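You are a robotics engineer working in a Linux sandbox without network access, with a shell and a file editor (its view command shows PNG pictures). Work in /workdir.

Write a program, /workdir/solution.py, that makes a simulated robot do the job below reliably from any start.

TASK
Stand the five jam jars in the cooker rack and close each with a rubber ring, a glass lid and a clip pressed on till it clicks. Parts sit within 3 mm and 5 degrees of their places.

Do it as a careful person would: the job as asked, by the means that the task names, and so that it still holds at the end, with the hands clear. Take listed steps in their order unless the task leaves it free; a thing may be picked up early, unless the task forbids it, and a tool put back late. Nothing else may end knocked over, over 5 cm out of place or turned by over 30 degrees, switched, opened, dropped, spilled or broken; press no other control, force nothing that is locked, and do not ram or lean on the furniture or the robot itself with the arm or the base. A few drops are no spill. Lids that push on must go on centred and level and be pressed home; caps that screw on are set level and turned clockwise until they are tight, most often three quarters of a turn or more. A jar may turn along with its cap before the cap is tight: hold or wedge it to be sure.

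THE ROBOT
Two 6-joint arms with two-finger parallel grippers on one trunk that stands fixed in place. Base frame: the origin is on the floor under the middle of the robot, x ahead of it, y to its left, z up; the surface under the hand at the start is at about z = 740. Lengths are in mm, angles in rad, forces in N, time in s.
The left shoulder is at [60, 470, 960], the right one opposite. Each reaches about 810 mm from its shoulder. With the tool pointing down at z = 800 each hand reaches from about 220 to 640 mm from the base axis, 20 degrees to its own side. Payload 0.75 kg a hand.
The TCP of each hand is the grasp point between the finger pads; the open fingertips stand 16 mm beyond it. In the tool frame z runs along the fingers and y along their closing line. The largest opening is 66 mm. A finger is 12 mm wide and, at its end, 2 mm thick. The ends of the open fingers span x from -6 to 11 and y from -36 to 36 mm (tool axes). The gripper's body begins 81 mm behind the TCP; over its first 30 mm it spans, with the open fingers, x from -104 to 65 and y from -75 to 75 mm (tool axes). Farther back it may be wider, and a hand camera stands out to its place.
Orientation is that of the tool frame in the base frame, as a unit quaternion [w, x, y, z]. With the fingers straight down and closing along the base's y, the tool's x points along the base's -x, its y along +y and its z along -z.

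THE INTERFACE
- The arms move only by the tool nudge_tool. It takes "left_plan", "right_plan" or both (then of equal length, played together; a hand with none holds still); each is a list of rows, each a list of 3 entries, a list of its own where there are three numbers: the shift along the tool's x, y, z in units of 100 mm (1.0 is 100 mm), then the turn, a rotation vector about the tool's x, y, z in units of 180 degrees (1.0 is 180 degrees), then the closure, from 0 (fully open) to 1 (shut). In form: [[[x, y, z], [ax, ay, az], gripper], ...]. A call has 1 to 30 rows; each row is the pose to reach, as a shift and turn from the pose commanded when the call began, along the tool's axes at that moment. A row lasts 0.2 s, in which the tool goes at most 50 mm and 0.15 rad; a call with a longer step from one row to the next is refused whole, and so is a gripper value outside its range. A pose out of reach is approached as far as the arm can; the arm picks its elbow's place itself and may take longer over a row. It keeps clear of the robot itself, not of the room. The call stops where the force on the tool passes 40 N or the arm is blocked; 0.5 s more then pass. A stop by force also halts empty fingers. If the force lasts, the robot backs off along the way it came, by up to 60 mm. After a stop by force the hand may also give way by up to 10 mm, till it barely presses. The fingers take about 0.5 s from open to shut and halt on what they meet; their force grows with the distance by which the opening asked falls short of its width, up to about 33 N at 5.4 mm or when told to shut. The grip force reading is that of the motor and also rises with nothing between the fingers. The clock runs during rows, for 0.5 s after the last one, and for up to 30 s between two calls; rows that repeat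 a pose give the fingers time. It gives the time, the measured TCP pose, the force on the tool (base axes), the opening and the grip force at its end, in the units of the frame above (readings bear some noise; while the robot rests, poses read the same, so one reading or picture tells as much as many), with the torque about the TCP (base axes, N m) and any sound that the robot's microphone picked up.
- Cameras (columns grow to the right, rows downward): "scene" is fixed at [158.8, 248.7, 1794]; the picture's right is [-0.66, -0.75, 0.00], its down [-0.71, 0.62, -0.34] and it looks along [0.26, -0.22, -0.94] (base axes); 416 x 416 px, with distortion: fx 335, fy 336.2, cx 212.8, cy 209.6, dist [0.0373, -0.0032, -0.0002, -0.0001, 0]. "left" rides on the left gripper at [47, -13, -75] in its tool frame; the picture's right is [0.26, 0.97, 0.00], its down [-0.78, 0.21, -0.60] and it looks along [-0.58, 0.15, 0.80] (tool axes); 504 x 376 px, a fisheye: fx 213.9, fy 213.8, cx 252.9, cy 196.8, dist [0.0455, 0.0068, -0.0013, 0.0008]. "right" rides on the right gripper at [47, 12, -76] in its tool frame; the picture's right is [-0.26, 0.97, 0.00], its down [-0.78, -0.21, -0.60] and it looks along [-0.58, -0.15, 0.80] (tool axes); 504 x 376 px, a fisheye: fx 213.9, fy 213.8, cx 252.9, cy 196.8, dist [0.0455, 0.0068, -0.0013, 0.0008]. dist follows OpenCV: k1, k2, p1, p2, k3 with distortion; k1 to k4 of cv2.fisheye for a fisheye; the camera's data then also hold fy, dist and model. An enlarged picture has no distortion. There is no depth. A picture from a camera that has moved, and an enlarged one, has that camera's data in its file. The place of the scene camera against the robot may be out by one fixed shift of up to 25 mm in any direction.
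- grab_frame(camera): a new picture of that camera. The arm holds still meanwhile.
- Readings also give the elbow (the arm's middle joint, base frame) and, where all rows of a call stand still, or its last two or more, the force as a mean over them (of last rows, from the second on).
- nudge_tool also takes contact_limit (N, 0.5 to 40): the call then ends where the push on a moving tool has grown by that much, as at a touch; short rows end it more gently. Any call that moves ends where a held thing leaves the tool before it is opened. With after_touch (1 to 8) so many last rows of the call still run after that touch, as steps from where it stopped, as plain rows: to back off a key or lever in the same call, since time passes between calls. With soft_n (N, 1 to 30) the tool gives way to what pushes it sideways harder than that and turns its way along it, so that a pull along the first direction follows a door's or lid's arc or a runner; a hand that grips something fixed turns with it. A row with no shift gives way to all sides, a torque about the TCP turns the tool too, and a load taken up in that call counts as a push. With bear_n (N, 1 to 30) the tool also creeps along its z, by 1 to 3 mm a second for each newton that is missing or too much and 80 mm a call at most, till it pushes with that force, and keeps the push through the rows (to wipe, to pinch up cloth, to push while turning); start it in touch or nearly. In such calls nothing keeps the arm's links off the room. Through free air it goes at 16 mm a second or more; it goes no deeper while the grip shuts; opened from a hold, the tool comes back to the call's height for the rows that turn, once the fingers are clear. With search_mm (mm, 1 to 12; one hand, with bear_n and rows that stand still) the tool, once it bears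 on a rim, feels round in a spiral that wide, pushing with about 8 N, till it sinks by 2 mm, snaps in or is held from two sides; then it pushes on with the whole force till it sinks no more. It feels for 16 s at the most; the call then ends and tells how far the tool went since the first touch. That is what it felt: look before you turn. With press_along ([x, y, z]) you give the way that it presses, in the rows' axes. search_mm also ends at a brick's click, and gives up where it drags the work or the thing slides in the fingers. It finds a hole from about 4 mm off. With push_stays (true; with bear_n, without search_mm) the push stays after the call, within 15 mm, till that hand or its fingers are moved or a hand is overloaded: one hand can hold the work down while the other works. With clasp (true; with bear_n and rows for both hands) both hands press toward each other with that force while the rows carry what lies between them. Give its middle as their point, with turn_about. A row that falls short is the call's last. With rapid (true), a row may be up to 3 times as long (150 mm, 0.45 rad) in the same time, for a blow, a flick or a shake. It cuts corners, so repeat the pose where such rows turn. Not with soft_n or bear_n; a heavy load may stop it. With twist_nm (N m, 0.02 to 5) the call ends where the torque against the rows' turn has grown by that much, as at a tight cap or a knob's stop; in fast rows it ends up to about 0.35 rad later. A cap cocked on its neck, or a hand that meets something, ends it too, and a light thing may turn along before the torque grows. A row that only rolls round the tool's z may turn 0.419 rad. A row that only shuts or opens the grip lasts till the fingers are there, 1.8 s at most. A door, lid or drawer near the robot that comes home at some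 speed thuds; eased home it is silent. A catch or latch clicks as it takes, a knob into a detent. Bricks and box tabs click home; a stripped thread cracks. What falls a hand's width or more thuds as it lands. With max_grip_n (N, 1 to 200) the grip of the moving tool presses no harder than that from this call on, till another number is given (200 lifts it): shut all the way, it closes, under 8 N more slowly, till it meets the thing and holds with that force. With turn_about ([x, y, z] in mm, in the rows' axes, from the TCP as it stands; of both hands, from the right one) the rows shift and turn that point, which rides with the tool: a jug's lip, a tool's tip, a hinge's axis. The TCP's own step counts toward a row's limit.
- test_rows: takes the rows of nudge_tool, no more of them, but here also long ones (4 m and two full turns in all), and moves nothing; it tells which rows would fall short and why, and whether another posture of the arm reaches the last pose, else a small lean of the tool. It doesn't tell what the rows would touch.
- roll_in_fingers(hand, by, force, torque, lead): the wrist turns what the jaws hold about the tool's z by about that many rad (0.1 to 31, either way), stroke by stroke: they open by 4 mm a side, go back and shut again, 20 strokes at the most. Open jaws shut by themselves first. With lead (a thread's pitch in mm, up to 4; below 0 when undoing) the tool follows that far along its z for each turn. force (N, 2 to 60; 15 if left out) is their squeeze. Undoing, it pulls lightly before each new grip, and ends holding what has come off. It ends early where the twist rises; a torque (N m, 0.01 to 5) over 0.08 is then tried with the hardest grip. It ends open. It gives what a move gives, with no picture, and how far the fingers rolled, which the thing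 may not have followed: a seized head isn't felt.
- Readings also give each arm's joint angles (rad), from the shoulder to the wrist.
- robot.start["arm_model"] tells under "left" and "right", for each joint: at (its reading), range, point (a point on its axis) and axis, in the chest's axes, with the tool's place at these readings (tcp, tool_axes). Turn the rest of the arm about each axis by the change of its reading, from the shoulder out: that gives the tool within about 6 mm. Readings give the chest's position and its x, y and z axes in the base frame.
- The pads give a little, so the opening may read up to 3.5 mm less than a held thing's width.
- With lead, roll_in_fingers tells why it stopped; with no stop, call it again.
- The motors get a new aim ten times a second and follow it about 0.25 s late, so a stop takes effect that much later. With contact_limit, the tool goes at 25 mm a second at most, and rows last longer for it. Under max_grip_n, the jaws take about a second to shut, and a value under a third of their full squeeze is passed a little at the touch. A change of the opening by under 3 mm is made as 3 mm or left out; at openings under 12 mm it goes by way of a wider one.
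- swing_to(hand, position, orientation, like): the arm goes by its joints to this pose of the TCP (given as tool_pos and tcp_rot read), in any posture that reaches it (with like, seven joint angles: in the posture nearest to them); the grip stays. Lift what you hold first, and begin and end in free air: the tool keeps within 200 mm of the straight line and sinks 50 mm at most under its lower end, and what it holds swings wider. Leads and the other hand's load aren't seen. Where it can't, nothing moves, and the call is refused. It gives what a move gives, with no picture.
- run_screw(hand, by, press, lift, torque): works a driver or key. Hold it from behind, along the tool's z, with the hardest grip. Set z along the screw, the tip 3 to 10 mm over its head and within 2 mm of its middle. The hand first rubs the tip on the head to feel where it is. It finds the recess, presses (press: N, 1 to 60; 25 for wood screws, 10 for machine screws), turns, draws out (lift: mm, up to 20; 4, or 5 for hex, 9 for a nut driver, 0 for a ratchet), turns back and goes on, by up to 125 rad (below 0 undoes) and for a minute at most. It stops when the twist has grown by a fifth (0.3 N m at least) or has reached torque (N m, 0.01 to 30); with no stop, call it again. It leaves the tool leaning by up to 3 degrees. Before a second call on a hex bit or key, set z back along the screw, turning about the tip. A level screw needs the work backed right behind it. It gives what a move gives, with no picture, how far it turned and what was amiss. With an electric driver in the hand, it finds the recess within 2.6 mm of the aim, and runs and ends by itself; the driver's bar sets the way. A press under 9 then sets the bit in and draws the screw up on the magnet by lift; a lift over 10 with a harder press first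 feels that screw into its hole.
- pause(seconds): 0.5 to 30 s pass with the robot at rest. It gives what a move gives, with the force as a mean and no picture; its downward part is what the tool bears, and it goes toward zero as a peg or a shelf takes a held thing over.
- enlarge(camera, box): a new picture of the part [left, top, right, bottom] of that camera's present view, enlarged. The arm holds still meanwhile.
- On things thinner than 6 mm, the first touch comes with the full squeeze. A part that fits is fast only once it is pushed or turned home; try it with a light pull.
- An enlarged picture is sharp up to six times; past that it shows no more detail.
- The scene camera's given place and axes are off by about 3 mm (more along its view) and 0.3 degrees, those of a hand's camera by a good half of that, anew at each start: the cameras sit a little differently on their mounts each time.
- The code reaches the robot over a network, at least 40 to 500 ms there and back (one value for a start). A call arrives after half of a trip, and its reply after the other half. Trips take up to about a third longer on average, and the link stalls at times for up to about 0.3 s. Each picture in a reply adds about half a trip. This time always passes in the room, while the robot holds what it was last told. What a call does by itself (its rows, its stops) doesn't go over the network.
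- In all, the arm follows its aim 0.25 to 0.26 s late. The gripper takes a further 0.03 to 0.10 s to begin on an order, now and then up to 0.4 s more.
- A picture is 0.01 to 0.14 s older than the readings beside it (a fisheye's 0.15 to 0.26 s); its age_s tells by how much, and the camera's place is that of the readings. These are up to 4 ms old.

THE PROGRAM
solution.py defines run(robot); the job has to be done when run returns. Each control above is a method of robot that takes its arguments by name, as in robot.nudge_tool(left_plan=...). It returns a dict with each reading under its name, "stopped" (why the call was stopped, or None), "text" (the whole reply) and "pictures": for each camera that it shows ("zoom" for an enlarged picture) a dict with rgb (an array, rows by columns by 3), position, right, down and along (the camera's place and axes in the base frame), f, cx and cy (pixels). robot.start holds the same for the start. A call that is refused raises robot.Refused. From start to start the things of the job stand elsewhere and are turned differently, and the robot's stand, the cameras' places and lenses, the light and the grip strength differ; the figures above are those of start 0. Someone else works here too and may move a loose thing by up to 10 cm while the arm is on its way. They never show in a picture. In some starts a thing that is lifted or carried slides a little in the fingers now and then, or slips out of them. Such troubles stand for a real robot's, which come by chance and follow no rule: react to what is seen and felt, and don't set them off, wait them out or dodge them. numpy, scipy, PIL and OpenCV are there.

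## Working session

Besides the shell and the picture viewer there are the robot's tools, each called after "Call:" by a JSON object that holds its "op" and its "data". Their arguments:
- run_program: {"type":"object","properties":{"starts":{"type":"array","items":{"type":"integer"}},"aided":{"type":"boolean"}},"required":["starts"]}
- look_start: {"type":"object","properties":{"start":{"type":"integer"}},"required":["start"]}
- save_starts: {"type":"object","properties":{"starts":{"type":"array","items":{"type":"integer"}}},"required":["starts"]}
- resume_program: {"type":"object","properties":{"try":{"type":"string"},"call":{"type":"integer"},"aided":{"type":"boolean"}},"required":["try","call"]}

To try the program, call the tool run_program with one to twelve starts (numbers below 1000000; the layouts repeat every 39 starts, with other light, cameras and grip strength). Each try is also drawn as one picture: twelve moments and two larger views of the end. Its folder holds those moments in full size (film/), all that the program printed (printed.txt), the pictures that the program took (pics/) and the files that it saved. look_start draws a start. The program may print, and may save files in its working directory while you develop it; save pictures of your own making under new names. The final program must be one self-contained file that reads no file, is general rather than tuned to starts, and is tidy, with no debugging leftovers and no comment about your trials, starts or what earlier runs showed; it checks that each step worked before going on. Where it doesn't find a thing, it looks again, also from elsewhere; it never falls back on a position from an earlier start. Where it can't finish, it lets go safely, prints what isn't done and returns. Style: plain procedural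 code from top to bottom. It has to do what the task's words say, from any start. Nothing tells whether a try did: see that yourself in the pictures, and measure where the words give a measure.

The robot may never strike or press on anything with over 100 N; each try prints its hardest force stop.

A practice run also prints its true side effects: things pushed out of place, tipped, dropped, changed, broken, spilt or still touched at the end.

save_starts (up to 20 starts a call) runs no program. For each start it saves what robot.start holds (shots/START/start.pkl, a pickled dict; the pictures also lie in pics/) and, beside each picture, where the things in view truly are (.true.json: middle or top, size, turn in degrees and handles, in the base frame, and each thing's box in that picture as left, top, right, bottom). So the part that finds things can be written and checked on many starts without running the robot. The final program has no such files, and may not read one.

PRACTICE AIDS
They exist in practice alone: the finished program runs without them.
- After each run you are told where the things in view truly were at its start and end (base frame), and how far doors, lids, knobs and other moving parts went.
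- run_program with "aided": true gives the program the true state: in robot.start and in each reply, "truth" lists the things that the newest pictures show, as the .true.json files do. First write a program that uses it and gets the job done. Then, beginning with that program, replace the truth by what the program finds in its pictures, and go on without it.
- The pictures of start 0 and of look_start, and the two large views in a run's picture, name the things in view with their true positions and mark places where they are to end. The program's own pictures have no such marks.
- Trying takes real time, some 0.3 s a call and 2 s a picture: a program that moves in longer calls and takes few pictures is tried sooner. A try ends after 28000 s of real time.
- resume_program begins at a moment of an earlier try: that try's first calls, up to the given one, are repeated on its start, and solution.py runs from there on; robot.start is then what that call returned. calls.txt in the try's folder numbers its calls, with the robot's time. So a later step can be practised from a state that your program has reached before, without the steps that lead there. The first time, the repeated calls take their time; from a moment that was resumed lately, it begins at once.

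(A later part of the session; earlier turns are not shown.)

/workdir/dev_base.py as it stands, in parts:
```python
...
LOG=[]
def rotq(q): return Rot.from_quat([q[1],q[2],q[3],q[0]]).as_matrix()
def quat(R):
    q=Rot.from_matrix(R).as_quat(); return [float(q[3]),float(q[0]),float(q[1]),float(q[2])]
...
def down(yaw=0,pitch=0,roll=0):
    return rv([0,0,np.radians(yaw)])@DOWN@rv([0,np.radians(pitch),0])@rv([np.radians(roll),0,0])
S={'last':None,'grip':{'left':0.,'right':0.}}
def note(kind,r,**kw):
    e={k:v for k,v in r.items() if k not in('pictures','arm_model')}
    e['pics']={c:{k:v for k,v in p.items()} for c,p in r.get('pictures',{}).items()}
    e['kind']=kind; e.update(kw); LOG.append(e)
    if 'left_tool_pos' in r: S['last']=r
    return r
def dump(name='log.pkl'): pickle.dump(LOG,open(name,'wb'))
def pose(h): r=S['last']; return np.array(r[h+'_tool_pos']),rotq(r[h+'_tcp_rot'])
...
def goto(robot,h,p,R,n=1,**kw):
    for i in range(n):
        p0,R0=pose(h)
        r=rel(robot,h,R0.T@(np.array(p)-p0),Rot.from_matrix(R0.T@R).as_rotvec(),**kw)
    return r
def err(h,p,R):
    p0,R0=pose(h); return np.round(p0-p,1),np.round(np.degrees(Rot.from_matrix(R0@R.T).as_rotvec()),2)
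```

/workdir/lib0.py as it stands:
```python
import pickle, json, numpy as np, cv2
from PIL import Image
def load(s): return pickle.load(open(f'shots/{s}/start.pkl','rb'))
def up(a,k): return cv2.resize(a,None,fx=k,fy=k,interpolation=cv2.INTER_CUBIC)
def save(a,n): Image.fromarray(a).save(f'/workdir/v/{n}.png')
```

```bash
cd /workdir; cat >> dev_base.py <<'E'
SIDE={'left':-1.,'right':1.}
def rz(a): c,s=np.cos(a),np.sin(a); return np.array([[c,-s,0],[s,c,0],[0,0,1.]])
def ry(a): c,s=np.cos(a),np.sin(a); return np.array([[c,0,s],[0,1.,0],[-s,0,c]])
def rx(a): c,s=np.cos(a),np.sin(a); return np.array([[1.,0,0],[0,c,-s],[0,s,c]])
L1=np.hypot(300,60); A1=np.arctan2(60,300); L2=300.; L3=199.75
def fk(h,q):
    s=SIDE[h]; p=np.array([60.,-470*s,960]); R=rz(s*q[0])@ry(q[1])
    p=p+R@[60,0,300]; R=R@ry(q[2]); p=p+R[:,2]*L2
    R=R@rz(s*q[3])@ry(q[4])@rz(s*q[5])
    return p+R[:,2]*L3,R
def ik(h,p,R):
    s=SIDE[h]; w=p-R[:,2]*L3-[60.,-470*s,960]
    a=np.arctan2(w[1],w[0]); r=np.hypot(w[0],w[1]); d=np.linalg.norm(w)
    e=np.arccos(np.clip((d*d-L1*L1-L2*L2)/(2*L1*L2),-1,1))
    u=np.arctan2(r,w[2])-np.arctan2(L2*np.sin(e),L1+L2*np.cos(e))
    M=(rz(a)@ry(u+e)).T@R
    return np.array([s*a,u-A1,e+A1,s*np.arctan2(M[1,2],M[0,2]),np.arccos(np.clip(M[2,2],-1,1)),s*np.arctan2(M[2,1],-M[2,0])])
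def jq(r,h): return np.array(r[h+'_joint angles'])[[0,1,3,4,5,6]]
E
python3 -c "
from dev_base import *
L=pickle.load(open('runs/004_start6/log.pkl','rb'))
np.set_printoptions(precision=4,suppress=True,linewidth=200)
for e in L[::6]:
  if 'left_tool_pos' in e:
    for h in ('left','right'):
        p,R=fk(h,jq(e,h)); p0=np.array(e[h+'_tool_pos']);R0=rotq(e[h+'_tcp_rot'])
        print(h,p-p0,np.degrees(Rot.from_matrix(R@R0.T).as_rotvec()),ik(h,p0,R0)-jq(e,h),e['chest position'])
from lib0 import load
for s in range(8):
  d=load(s)
  for h in ('left','right'):
    c=d['pictures'][h]; p0=np.array(d[h+'_tool_pos']);R0=rotq(d[h+'_tcp_rot'])
    print(s,h,R0.T@(c['position']-p0),R0.T@c['along'],R0.T@c['right'],c['f'],c['cx'],c['cy'],c['dist'],c['rgb'].shape)
"
cat dev_base.py > solution.py; cat >> solution.py <<'E'
def sw(robot,h,p,R):
    return note('swing',robot.swing_to(hand=h,position=[float(x) for x in p],orientation=quat(R)))
def project(c,X):
    d=(np.array(X,float)-c['position'])@np.array([c['right'],c['down'],c['along']]).T
    th=np.arctan2(np.hypot(d[0],d[1]),d[2]); k=c['dist']
    t=th*(1+k[0]*th**2+k[1]*th**4+k[2]*th**6+k[3]*th**8)/np.hypot(d[0],d[1])
    return np.array([c['cx']+c['f']*t*d[0],c['cy']+c['fy']*t*d[1]])
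def look(robot,h,X,half):
    r=note('grab',robot.grab_frame(camera=h)); u=project(r['pictures'][h],X)
    b=[int(max(0,u[0]-half)),int(max(0,u[1]-half)),int(min(503,u[0]+half)),int(min(375,u[1]+half))]
    note('zoom',robot.enlarge(camera=h,box=b))
def run(robot):
    note('start',robot.start)
    sw(robot,'right',[250,-520,1000],down())
    # jar from the side
    sw(robot,'left',[690,345,900],down(-12,-50))
    goto(robot,'left',[690,345,800],down(-12,-60))
    look(robot,'left',[751,328,775],90)
    goto(robot,'left',[690,345,840],down(-12,-50))
    look(robot,'left',[751,328,775],90)
    goto(robot,'left',[690,345,900],down(-12,-50))
    # clip
    sw(robot,'left',[320,110,950],down(-50,0))
    goto(robot,'left',[300,125,840],down(-50,0))
    look(robot,'left',[300,110,745],70)
    goto(robot,'left',[280,130,830],down(-50,-20))
    look(robot,'left',[300,110,745],70)
    goto(robot,'left',[280,130,950],down(-50,-20))
    sw(robot,'left',[330,330,1000],down())
    # lid
    sw(robot,'right',[300,-200,900],down(45,-30))
    goto(robot,'right',[290,-200,790],down(45,-35))
    look(robot,'right',[317,-168,745],80)
    goto(robot,'right',[290,-200,900],down(45,-35))
    # ring
    sw(robot,'right',[490,-320,900],down(30,-40))
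    goto(robot,'right',[490,-320,795],down(30,-45))
    look(robot,'right',[531,-292,760],80)
    goto(robot,'right',[490,-320,900],down(30,-45))
    # rack socket
    sw(robot,'right',[370,-70,900],down(50,-40))
    goto(robot,'right',[370,-70,800],down(50,-45))
    look(robot,'right',[405,-28,750],80)
    goto(robot,'right',[370,-70,950],down(50,-45))
    # the other hand
    sw(robot,'left',[330,200,1000],down())
    sw(robot,'right',[330,-100,1080],down(90,-54))
    look(robot,'right',[330,200,1070],70)
    sw(robot,'left',[330,200,1000],down(90))
    look(robot,'right',[330,200,1070],70)
    note('grab',robot.grab_frame(camera='scene'))
    dump()
E
```

```text
left [ 0.3175  0.0076 -0.3899] [ 0.0828  0.0051 -0.058 ] [-0.0001 -0.0017  0.0011  0.0012 -0.0003  0.0007] [-0.3, 0.2, 960.0]
right [-0.0156  0.8176  0.1579] [ 0.1025 -0.0539  0.0571] [-0.0009 -0.0011  0.0023 -0.0003  0.0007  0.0001] [-0.3, 0.2, 960.0]
left [ 0.5249 -0.5546  0.3322] [-0.1953 -0.0877  0.0002] [ 0.0005  0.0001  0.001  -0.0013  0.0024  0.0008] [-0.3, 0.2, 960.0]
right [-0.0648 -0.1732 -0.0368] [-0.0923  0.0482  0.0009] [-0.0009 -0.0003  0.      0.0018 -0.0002 -0.0012] [-0.3, 0.2, 960.0]
left [ 0.5349 -0.1282 -0.2799] [-0.0517  0.0397 -0.0568] [ 0.001  -0.0019  0.0023 -0.0011 -0.0003  0.0023] [-0.3, 0.2, 960.0]
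right [ 0.2352 -0.0732  0.1632] [-0.0923  0.0482  0.0009] [-0.0017 -0.0011  0.0013  0.0018 -0.0006 -0.002 ] [-0.3, 0.2, 960.0]
left [-0.1018 -0.5735 -0.6659] [-0.0594  0.0335  0.0577] [-0.0005 -0.0017  0.0007 -0.0012  0.0013 -0.0012] [-0.3, 0.2, 960.0]
right [ 0.2392 -0.4735 -0.3234] [-0.0758  0.1032  0.0582] [ 0.0002 -0.0025  0.0006  0.0018  0.0005  0.0009] [-0.3, 0.2, 960.0]
left [ 0.3314 -0.3341 -0.406 ] [-0.0801  0.0266 -0.0571] [ 0.0005 -0.0016  0.0015 -0.0013  0.0008  0.0018] [-0.3, 0.2, 960.0]
right [ 0.3392 -0.3735 -0.2234] [-0.0758  0.1032  0.0582] [-0.0004 -0.0027  0.0011  0.0018  0.0003  0.0003] [-0.3, 0.2, 960.0]
left [ 0.5567  0.1313 -0.088 ] [ 0.0903  0.0793 -0.0573] [ 0.0009 -0.0027  0.0045  0.0001 -0.0039  0.0019] [-0.3, 0.2, 960.0]
right [ 0.3686 -0.2551  0.1665] [-0.1048 -0.0077  0.0581] [-0.001  -0.001   0.0012  0.0018  0.0003 -0.0003] [-0.3, 0.2, 960.0]
left [ 0.2341 -0.2905  0.0935] [-0.065   0.051  -0.0574] [ 0.0005 -0.0012  0.0024 -0.0015 -0.001   0.0018] [-0.3, 0.2, 960.0]
right [ 0.4686 -0.2551  0.2665] [-0.1048 -0.0077  0.0581] [-0.0011 -0.0013  0.0018  0.0018  0.0001 -0.0004] [-0.3, 0.2, 960.0]
left [ 0.1327  0.2793 -0.4412] [ 0.1234  0.1249 -0.0573] [ 0.0006 -0.0023  0.0026 -0.0001 -0.0033  0.0016] [-0.3, 0.2, 960.0]
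right [ 0.4699 -0.5321  0.2665] [ 0.0098 -0.0075 -0.0574] [ 0.0022 -0.0019  0.0022 -0.0002 -0.0002  0.0012] [-0.3, 0.2, 960.0]
left [-0.027  -0.377  -0.2109] [ 0.0419  0.0327 -0.1719] [-0.0006 -0.0019  0.0026  0.0001 -0.0016  0.0024] [-0.3, 0.2, 960.0]
right [ 0.4699 -0.5321  0.2665] [ 0.0098 -0.0075 -0.0574] [ 0.0022 -0.0019  0.0022 -0.0002 -0.0002  0.0012] [-0.3, 0.2, 960.0]
0 left [ 47.067  -13.5277 -74.901 ] [-0.5769  0.1522  0.8023] [0.2559 0.9668 0.0006] 213.9 252.9 196.8 [ 0.0455  0.0068 -0.0013  0.0008] (376, 504, 3)
0 right [ 46.8876  12.3749 -75.9497] [-0.5761 -0.1528  0.803 ] [-0.2566  0.9664 -0.0002] 213.9 252.9 196.8 [ 0.0455  0.0068 -0.0013  0.0008] (376, 504, 3)
1 left [ 48.0995 -12.2396 -74.9533] [-0.576   0.1538  0.8029] [ 0.2564  0.9666 -0.0013] 213.9 252.9 196.8 [ 0.0455  0.0068 -0.0013  0.0008] (376, 504, 3)
1 right [ 48.0559  12.6327 -75.2233] [-0.5776 -0.1529  0.8019] [-0.2567  0.9665 -0.0005] 213.9 252.9 196.8 [ 0.0455  0.0068 -0.0013  0.0008] (376, 504, 3)
2 left [ 46.402  -13.3294 -75.0126] [-0.5783  0.1528  0.8014] [ 0.2547  0.9671 -0.0006] 213.9 252.9 196.8 [ 0.0455  0.0068 -0.0013  0.0008] (376, 504, 3)
2 right [ 46.5335  12.4098 -75.7798] [-0.5768 -0.1527  0.8025] [-0.2568  0.9664 -0.0008] 213.9 252.9 196.8 [ 0.0455  0.0068 -0.0013  0.0008] (376, 504, 3)
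3 left [ 48.6777 -12.5945 -74.744 ] [-0.5775  0.1542  0.8018] [ 0.2561  0.9667 -0.0015] 213.9 252.9 196.8 [ 0.0455  0.0068 -0.0013  0.0008] (376, 504, 3)
3 right [ 47.2873  12.1608 -75.8005] [-0.5762 -0.1513  0.8032] [-0.2574  0.9664 -0.0026] 213.9 252.9 196.8 [ 0.0455  0.0068 -0.0013  0.0008] (376, 504, 3)
4 left [ 47.3311 -11.4877 -75.1373] [-0.5777  0.1538  0.8015] [ 0.2562  0.9667 -0.0008] 213.9 252.9 196.8 [ 0.0455  0.0068 -0.0013  0.0008] (376, 504, 3)
4 right [ 47.6828  13.1215 -75.4424] [-0.5784 -0.1525  0.8014] [-0.2563  0.9665 -0.0012] 213.9 252.9 196.8 [ 0.0455  0.0068 -0.0013  0.0008] (376, 504, 3)
5 left [ 46.4737 -13.3899 -74.9707] [-0.5775  0.1531  0.802 ] [ 0.2555  0.9668 -0.0007] 213.9 252.9 196.8 [ 0.0455  0.0068 -0.0013  0.0008] (376, 504, 3)
5 right [ 46.6588  12.5701 -75.7546] [-0.5765 -0.1523  0.8028] [-0.2564  0.9666 -0.0008] 213.9 252.9 196.8 [ 0.0455  0.0068 -0.0013  0.0008] (376, 504, 3)
6 left [ 46.7055 -13.3287 -75.2072] [-0.5779  0.1527  0.8017] [0.2558 0.9668 0.0002] 213.9 252.9 196.8 [ 0.0455  0.0068 -0.0013  0.0008] (376, 504, 3)
6 right [ 46.7882  12.2557 -75.9094] [-0.5775 -0.1528  0.802 ] [-0.2566  0.9666 -0.0004] 213.9 252.9 196.8 [ 0.0455  0.0068 -0.0013  0.0008] (376, 504, 3)
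7 left [ 46.7842 -11.4396 -75.1306] [-0.5761  0.1523  0.8031] [0.2568 0.9664 0.001 ] 213.9 252.9 196.8 [ 0.0455  0.0068 -0.0013  0.0008] (376, 504, 3)
7 right [ 47.0483  12.7638 -75.3994] [-0.5769 -0.1528  0.8023] [-0.2553  0.9669  0.0005] 213.9 252.9 196.8 [ 0.0455  0.0068 -0.0013  0.0008] (376, 504, 3)
```

Call:
{"op": "run_program", "data": {"starts": [6]}}

```text
start 6: the program ran to its end; ended at 45 s after 41 calls; force stops 0; side effects: none; picture: runs/005_start6/film.png
truly, at the start (base frame, mm): cooker rack middle [467.0, 19.0, 761.0], turned -89.0 degrees; jam jar middle [480.0, 485.0, 773.0], turned -49.0 degrees; rubber ring middle [605.0, -162.0, 761.0], turned -68.0 degrees; glass lid middle [317.0, -168.0, 745.0], turned -137.0 degrees; jam jar middle [751.0, 328.0, 773.0], turned 145.0 degrees; rubber ring middle [609.0, -244.0, 761.0], turned -123.0 degrees; glass lid middle [430.0, -230.0, 745.0], turned -112.0 degrees; jam jar middle [555.0, 235.0, 773.0], turned 65.0 degrees; rubber ring middle [612.0, -333.0, 761.0], turned -83.0 degrees; glass lid middle [390.0, -327.0, 745.0], turned -131.0 degrees; jam jar middle [322.0, 236.0, 773.0], turned 9.0 degrees; rubber ring middle [528.0, -210.0, 761.0], turned -48.0 degrees; glass lid middle [310.0, -1.0, 745.0], turned 179.0 degrees; jam jar middle [444.0, 232.0, 773.0], turned 167.0 degrees; rubber ring middle [531.0, -292.0, 761.0], turned -103.0 degrees; glass lid middle [288.0, -338.0, 745.0], turned -141.0 degrees
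truly, at the end (base frame, mm): cooker rack middle [467.0, 19.0, 761.0], turned -89.0 degrees; jam jar middle [480.0, 485.0, 773.0], turned -49.0 degrees; rubber ring middle [605.0, -162.0, 761.0], turned -68.0 degrees; glass lid middle [317.0, -168.0, 745.0], turned -137.0 degrees; jam jar middle [798.0, 354.0, 773.0], turned 144.0 degrees; rubber ring middle [609.0, -244.0, 761.0], turned -123.0 degrees; glass lid middle [430.0, -230.0, 745.0], turned -112.0 degrees; jam jar middle [555.0, 235.0, 773.0], turned 65.0 degrees; rubber ring middle [612.0, -333.0, 761.0], turned -83.0 degrees; glass lid middle [390.0, -327.0, 745.0], turned -131.0 degrees; jam jar middle [322.0, 236.0, 773.0], turned 9.0 degrees; rubber ring middle [528.0, -210.0, 761.0], turned -48.0 degrees; glass lid middle [310.0, -1.0, 745.0], turned 179.0 degrees; jam jar middle [444.0, 232.0, 773.0], turned 167.0 degrees; rubber ring middle [531.0, -292.0, 761.0], turned -103.0 degrees; glass lid middle [288.0, -338.0, 745.0], turned -141.0 degrees
```

```bash
cd /workdir; cat >> lib0.py <<'E'
import glob
def lastrun(k=-1): return sorted(glob.glob('/workdir/runs/*'))[k]
def sheet(ims,name,cols=3,size=None):
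    if size: ims=[cv2.resize(i,None,fx=size/max(i.shape[:2]),fy=size/max(i.shape[:2]),interpolation=cv2.INTER_AREA if size<max(i.shape[:2]) else cv2.INTER_CUBIC) for i in ims]
    H=max(i.shape[0] for i in ims); W=max(i.shape[1] for i in ims)
    rows=(len(ims)+cols-1)//cols; out=np.zeros((rows*H,cols*W,3),np.uint8)
    for n,i in enumerate(ims):
        if i.ndim==2: i=np.dstack([i]*3)
        out[n//cols*H:n//cols*H+i.shape[0],n%cols*W:n%cols*W+i.shape[1]]=i
    save(out,name)
def rd(f): return np.array(Image.open(f).convert('RGB'))
E
python3 -c "
from lib0 import *
d=lastrun(); fs=sorted(glob.glob(d+'/pics/*zoom.png')); print(fs)
sheet([rd(f) for f in fs],'a',3)"
```

```text
['/workdir/runs/005_start6/pics/006_zoom.png', '/workdir/runs/005_start6/pics/009_zoom.png', '/workdir/runs/005_start6/pics/015_zoom.png', '/workdir/runs/005_start6/pics/018_zoom.png', '/workdir/runs/005_start6/pics/026_zoom.png', '/workdir/runs/005_start6/pics/032_zoom.png', '/workdir/runs/005_start6/pics/038_zoom.png', '/workdir/runs/005_start6/pics/044_zoom.png', '/workdir/runs/005_start6/pics/048_zoom.png']
```

View /workdir/v/a.png

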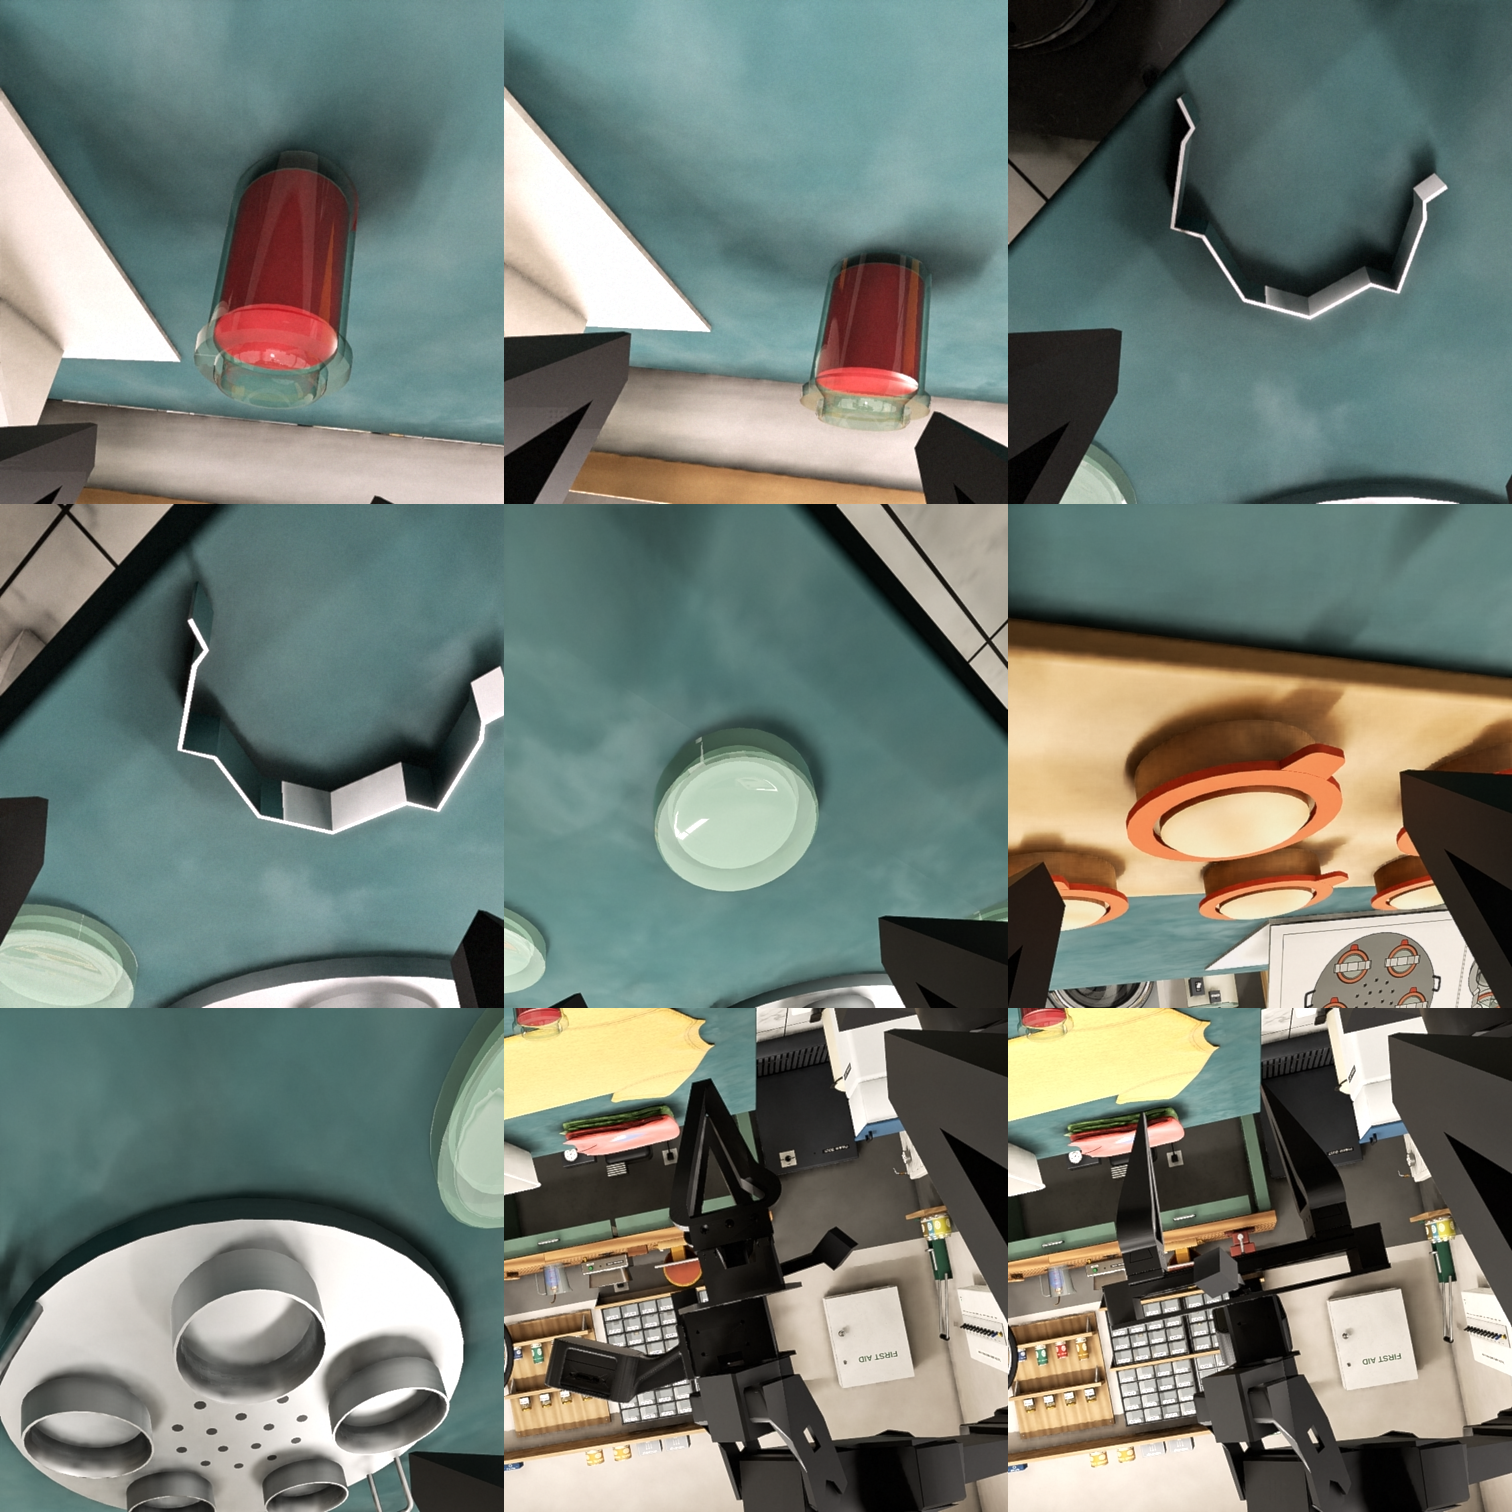

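```bash
cd /workdir; cat >> dev_base.py <<'E'
def cam_axes(c): return np.array([c['right'],c['down'],c['along']]).T
def to_px(c,d):
    d=np.asarray(d,float); k=c.get('dist'); fy=c.get('fy',c['f'])
    if c.get('model')=='fisheye':
        r=np.hypot(d[...,0],d[...,1])+1e-9; th=np.arctan2(r,d[...,2]); t2=th*th
        g=th*(1+t2*(k[0]+t2*(k[1]+t2*(k[2]+t2*k[3]))))/r
        x,y=d[...,0]*g,d[...,1]*g
    else:
        x,y=d[...,0]/d[...,2],d[...,1]/d[...,2]
        if k is not None:
            r2=x*x+y*y; g=1+r2*(k[0]+r2*(k[1]+r2*k[4]))
            x,y=x*g+2*k[2]*x*y+k[3]*(r2+2*x*x),y*g+k[2]*(r2+2*y*y)+2*k[3]*x*y
    return np.stack([c['cx']+c['f']*x,c['cy']+fy*y],-1)
def proj(c,X): return to_px(c,(np.asarray(X,float)-c['position'])@cam_axes(c))
def ortho(c,x0,x1,y0,y1,z,res):
    X,Y=np.meshgrid(np.arange(x0,x1,res),np.arange(y0,y1,res),indexing='ij')
    u=proj(c,np.stack([X,Y,np.full_like(X,z)],-1)).astype(np.float32)
    return cv2.remap(c['rgb'],u[...,0],u[...,1],cv2.INTER_LINEAR)
E
python3 -c "
from dev_base import *
from lib0 import *
L=pickle.load(open('runs/004_start6/log.pkl','rb'))
Z=[e['pics']['zoom'] for e in L if e['kind']=='zoom']
print([z['f'] for z in Z])
sheet([z['rgb'] for z in Z],'a',3,540)
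o=ortho(Z[0],467-140,467+140,19-140,19+140,746,0.25)
save(o,'b')
"
```

```text
[1769.3, 3180.7, 3185.8, 3180.7, 3185.8]
```

View /workdir/v/b.png

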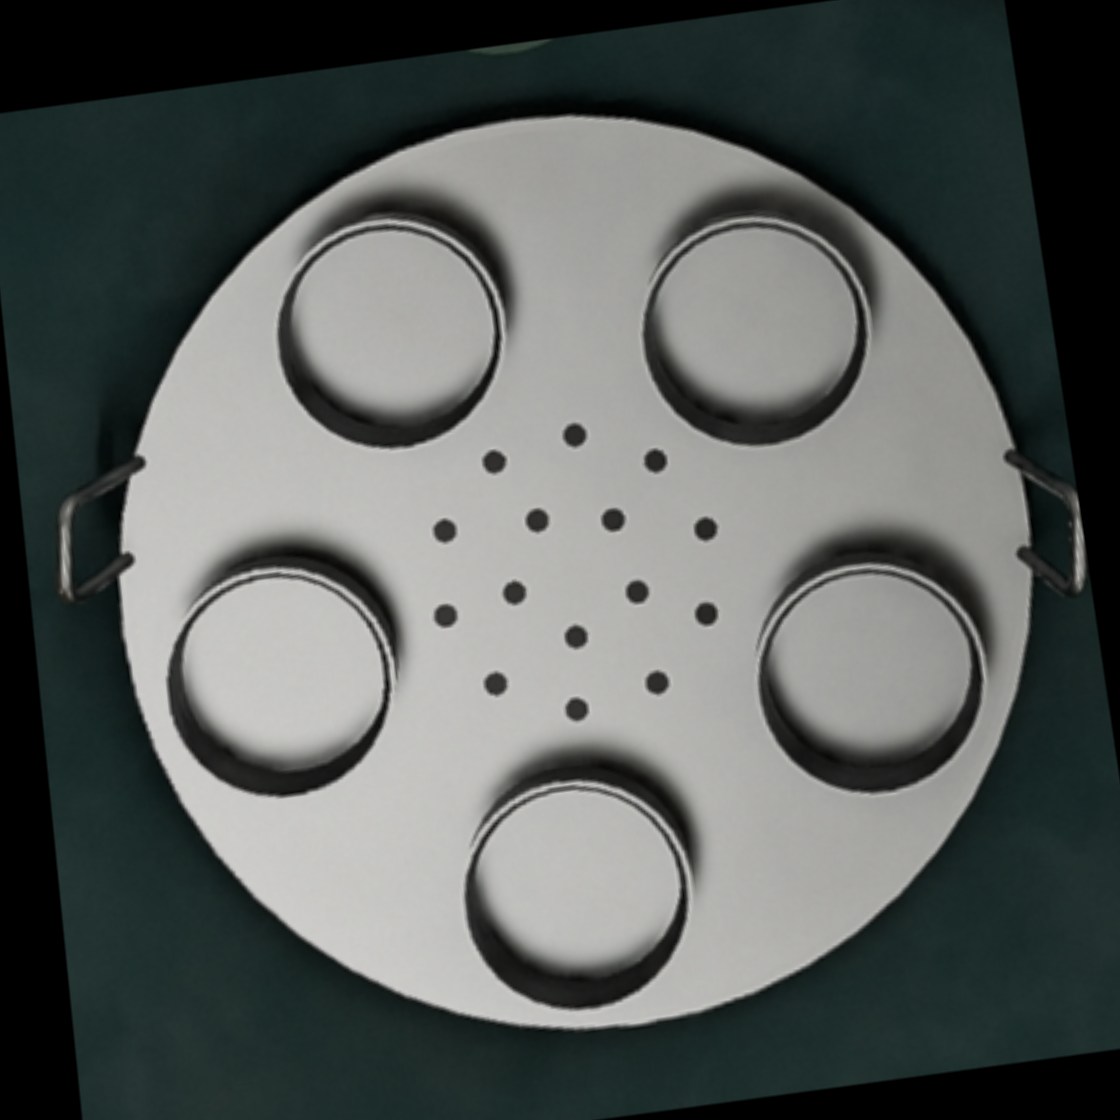

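```bash
cd /workdir; cat >> dev_base.py <<'E'
CMD={}
def sw(robot,h,p,R):
    r=note('swing',robot.swing_to(hand=h,position=[float(x) for x in p],orientation=quat(R)),hand=h)
    CMD[h]=(np.array(p,float),R); LOG[-1]['cmd']=ik(h,*CMD[h]); return r
def play(robot,h,poses,grip=None,**kw):
    p0,R0=CMD[h]
    if grip is not None: S['grip'][h]=grip
    rows=[[list(map(float,R0.T@(p-p0)/100)),list(map(float,Rot.from_matrix(R0.T@R).as_rotvec()/np.pi)),S['grip'][h]] for p,R in poses]
    r=note('nudge',robot.nudge_tool(**{h+'_plan':rows},**kw),hand=h)
    CMD[h]=poses[-1]; LOG[-1]['cmd']=ik(h,*CMD[h]); return r
def qnow(h): return ik(h,*pose(h))
E
cat dev_base.py > solution.py; cat >> solution.py <<'E'
def run(robot):
    np.set_printoptions(precision=1,suppress=True,linewidth=200)
    note('start',robot.start)
    sw(robot,'right',[250,-520,1000],down())
    h='left'
    for P,R in (([420,100,860],down(-30,-10)),([540,0,860],down(-45,-45)),([330,350,880],down(0,0))):
        sw(robot,h,P,R); q0=ik(h,*CMD[h]); print('posture',q0*1000,(qnow(h)-q0)*1000)
        for k in list(range(1,7))+list(range(5,-7,-1))+list(range(-5,1)):
            q=q0+k*0.004*np.array([1,-1,1,1,1,1])
            r=play(robot,h,[fk(h,q)]); print(k,(qnow(h)-q0)*1000,(q-qnow(h))*1000,r['left_force'])
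        rng=np.random.default_rng(0)
        for amp,n in ((0.025,12),(0.025,24),(0.015,12)):
          for t in range(4):
            q=q0+rng.normal(0,0.006,6)
            r=play(robot,h,[fk(h,q+np.array([1,-1,1,1,1,1])*amp*(1-i/n)*(-1)**i) for i in range(n+1)])
            print('dither',amp,n,(q-qnow(h))*1000,err(h,*fk(h,q)),r['left_force'])
    dump()
E
```

```text
(no output)
```

Call:
{"op": "run_program", "data": {"starts": [6]}}

```text
start 6: the program ran to its end; ended at 226 s after 112 calls; force stops 0; side effects: none; picture: runs/006_start6/film.png
truly, at the start (base frame, mm): cooker rack middle [467.0, 19.0, 761.0], turned -89.0 degrees; jam jar middle [480.0, 485.0, 773.0], turned -49.0 degrees; rubber ring middle [605.0, -162.0, 761.0], turned -68.0 degrees; glass lid middle [317.0, -168.0, 745.0], turned -137.0 degrees; jam jar middle [751.0, 328.0, 773.0], turned 145.0 degrees; rubber ring middle [609.0, -244.0, 761.0], turned -123.0 degrees; glass lid middle [430.0, -230.0, 745.0], turned -112.0 degrees; jam jar middle [555.0, 235.0, 773.0], turned 65.0 degrees; rubber ring middle [612.0, -333.0, 761.0], turned -83.0 degrees; glass lid middle [390.0, -327.0, 745.0], turned -131.0 degrees; jam jar middle [322.0, 236.0, 773.0], turned 9.0 degrees; rubber ring middle [528.0, -210.0, 761.0], turned -48.0 degrees; glass lid middle [310.0, -1.0, 745.0], turned 179.0 degrees; jam jar middle [444.0, 232.0, 773.0], turned 167.0 degrees; rubber ring middle [531.0, -292.0, 761.0], turned -103.0 degrees; glass lid middle [288.0, -338.0, 745.0], turned -141.0 degrees
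truly, at the end (base frame, mm): cooker rack middle [467.0, 19.0, 761.0], turned -89.0 degrees; jam jar middle [480.0, 485.0, 773.0], turned -49.0 degrees; rubber ring middle [605.0, -162.0, 761.0], turned -68.0 degrees; glass lid middle [317.0, -168.0, 745.0], turned -137.0 degrees; jam jar middle [751.0, 328.0, 773.0], turned 145.0 degrees; rubber ring middle [609.0, -244.0, 761.0], turned -123.0 degrees; glass lid middle [430.0, -230.0, 745.0], turned -112.0 degrees; jam jar middle [555.0, 235.0, 773.0], turned 65.0 degrees; rubber ring middle [612.0, -333.0, 761.0], turned -83.0 degrees; glass lid middle [390.0, -327.0, 745.0], turned -131.0 degrees; jam jar middle [322.0, 236.0, 773.0], turned 9.0 degrees; rubber ring middle [528.0, -210.0, 761.0], turned -48.0 degrees; glass lid middle [310.0, -1.0, 745.0], turned 179.0 degrees; jam jar middle [504.0, 298.0, 773.0], turned 163.0 degrees; rubber ring middle [531.0, -292.0, 761.0], turned -103.0 degrees; glass lid middle [288.0, -338.0, 745.0], turned -141.0 degrees
9 -2.4] [ -7.1  -4.  -16.3  -3.9  -0.1  -5.6] [-2.4, 0.9, 1.0]
-3 [ -9.6  14.4   6.5  -6.  -16.7 -11.9] [ -2.4  -2.4 -18.5  -6.    4.7  -0.1] [-3.1, 1.2, 0.7]
-4 [-13.1  19.5  -2.   -9.3 -14.3 -13.4] [ -2.9  -3.5 -14.   -6.7  -1.7  -2.6] [-3.1, 0.5, -0.8]
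-5 [-14.5  24.9  -5.3 -21.7 -18.8 -15.1] [ -5.5  -4.9 -14.7   1.7  -1.2  -4.9] [-3.1, 0.9, -0.2]
-6 [-19.4  28.5 -12.  -23.7 -19.5 -18.8] [ -4.6  -4.5 -12.   -0.3  -4.5  -5.2] [-3.1, 0.7, -0.6]
-5 [-20.   28.9 -12.6 -23.7 -19.3 -19.4] [-0.  -8.9 -7.4  3.7 -0.7 -0.6] [0.2, 0.0, -0.1]
-4 [-19.5  27.9 -11.3 -21.7 -15.9 -18.1] [  3.5 -11.9  -4.7   5.7  -0.1   2.1] [1.1, -0.1, 0.1]
-3 [-16.7  28.8 -12.5 -18.7 -10.1 -19.2] [  4.7 -16.8   0.5   6.7  -1.9   7.2] [2.9, 0.6, -0.2]
-2 [-14.5  26.5  -4.5  -5.4 -11.5 -15.2] [  6.5 -18.5  -3.5  -2.6   3.5   7.2] [3.1, -1.6, -0.7]
-1 [-8.7 25.8 -3.6 -5.6 -7.2 -7.3] [  4.7 -21.8  -0.4   1.6   3.2   3.3] [3.7, -0.4, -1.5]
0 [-6.  20.1  1.6  0.9 -0.2 -4.6] [  6.  -20.1  -1.6  -0.9   0.2   4.6] [2.9, -2.1, -1.0]
dither 0.025 12 [ -3.7 -11.2 -12.1  -1.6  -0.2  -2.9] (array([-5.7,  1.1, -6.1]), array([0.5, 1.3, 0. ])) [-1.6, 0.5, -0.9]
dither 0.025 12 [ -0.3  -2.9 -14.7   2.1   3.1  -1.8] (array([-4.7,  2.4, -4.3]), array([0.4, 0.7, 0. ])) [-2.8, 0.2, 0.0]
dither 0.025 12 [  3.  -17.1  -8.    0.9   2.6  -2.1] (array([-3.2,  2.5, -7. ]), array([0.5, 1.2, 0.3])) [1.7, -0.2, -2.1]
dither 0.025 12 [  2.  -11.1  -8.4   1.5  -0.7  -0.3] (array([-3.6,  2.5, -5.2]), array([0.5, 1. , 0.1])) [-0.4, 0.3, -0.5]
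dither 0.025 24 [ -0.5 -11.2  -4.2   0.6  -0.   -2.4] (array([-2.3,  1. , -4.3]), array([0.4, 0.8, 0.1])) [0.6, -0.6, 0.0]
dither 0.025 24 [ -0.8 -13.  -11.    0.2  -2.1   1.3] (array([-5.3,  2.1, -6.4]), array([ 0.6,  1.4, -0.1])) [-1.6, 0.5, -1.7]
dither 0.025 24 [  0.5 -10.   -9.7   3.3  -3.8   1. ] (array([-4.6,  2.8, -5.2]), array([ 0.7,  1.2, -0.1])) [-2.1, 0.6, -1.1]
dither 0.025 24 [  1.5 -10.2  -9.   -0.4   2.9   2.2] (array([-3.3,  1.9, -5.1]), array([ 0.4,  0.9, -0. ])) [-0.5, 1.1, 0.7]
dither 0.015 12 [  2.6 -16.1  -1.1  -1.3  -1.2   2. ] (array([-1.6,  1.4, -5. ]), array([0.4, 1. , 0.1])) [1.1, 0.0, 0.5]
dither 0.015 12 [  0.4 -14.8  -6.9   2.    0.7   1.5] (array([-3.3,  1.9, -6. ]), array([ 0.6,  1.1, -0.1])) [1.4, 0.1, -0.8]
dither 0.015 12 [ -3.9 -15.4  -3.5   0.8  -3.3  -3.2] (array([-3.4,  0.4, -5.3]), array([ 0.6,  1.1, -0.1])) [1.8, -0.3, -1.0]
dither 0.015 12 [-0.5 -8.3 -8.8 -0.6  2.7 -3.7] (array([-3.4,  1.3, -4.5]), array([0.3, 0.8, 0.2])) [-0.1, 0.0, 1.2]
```

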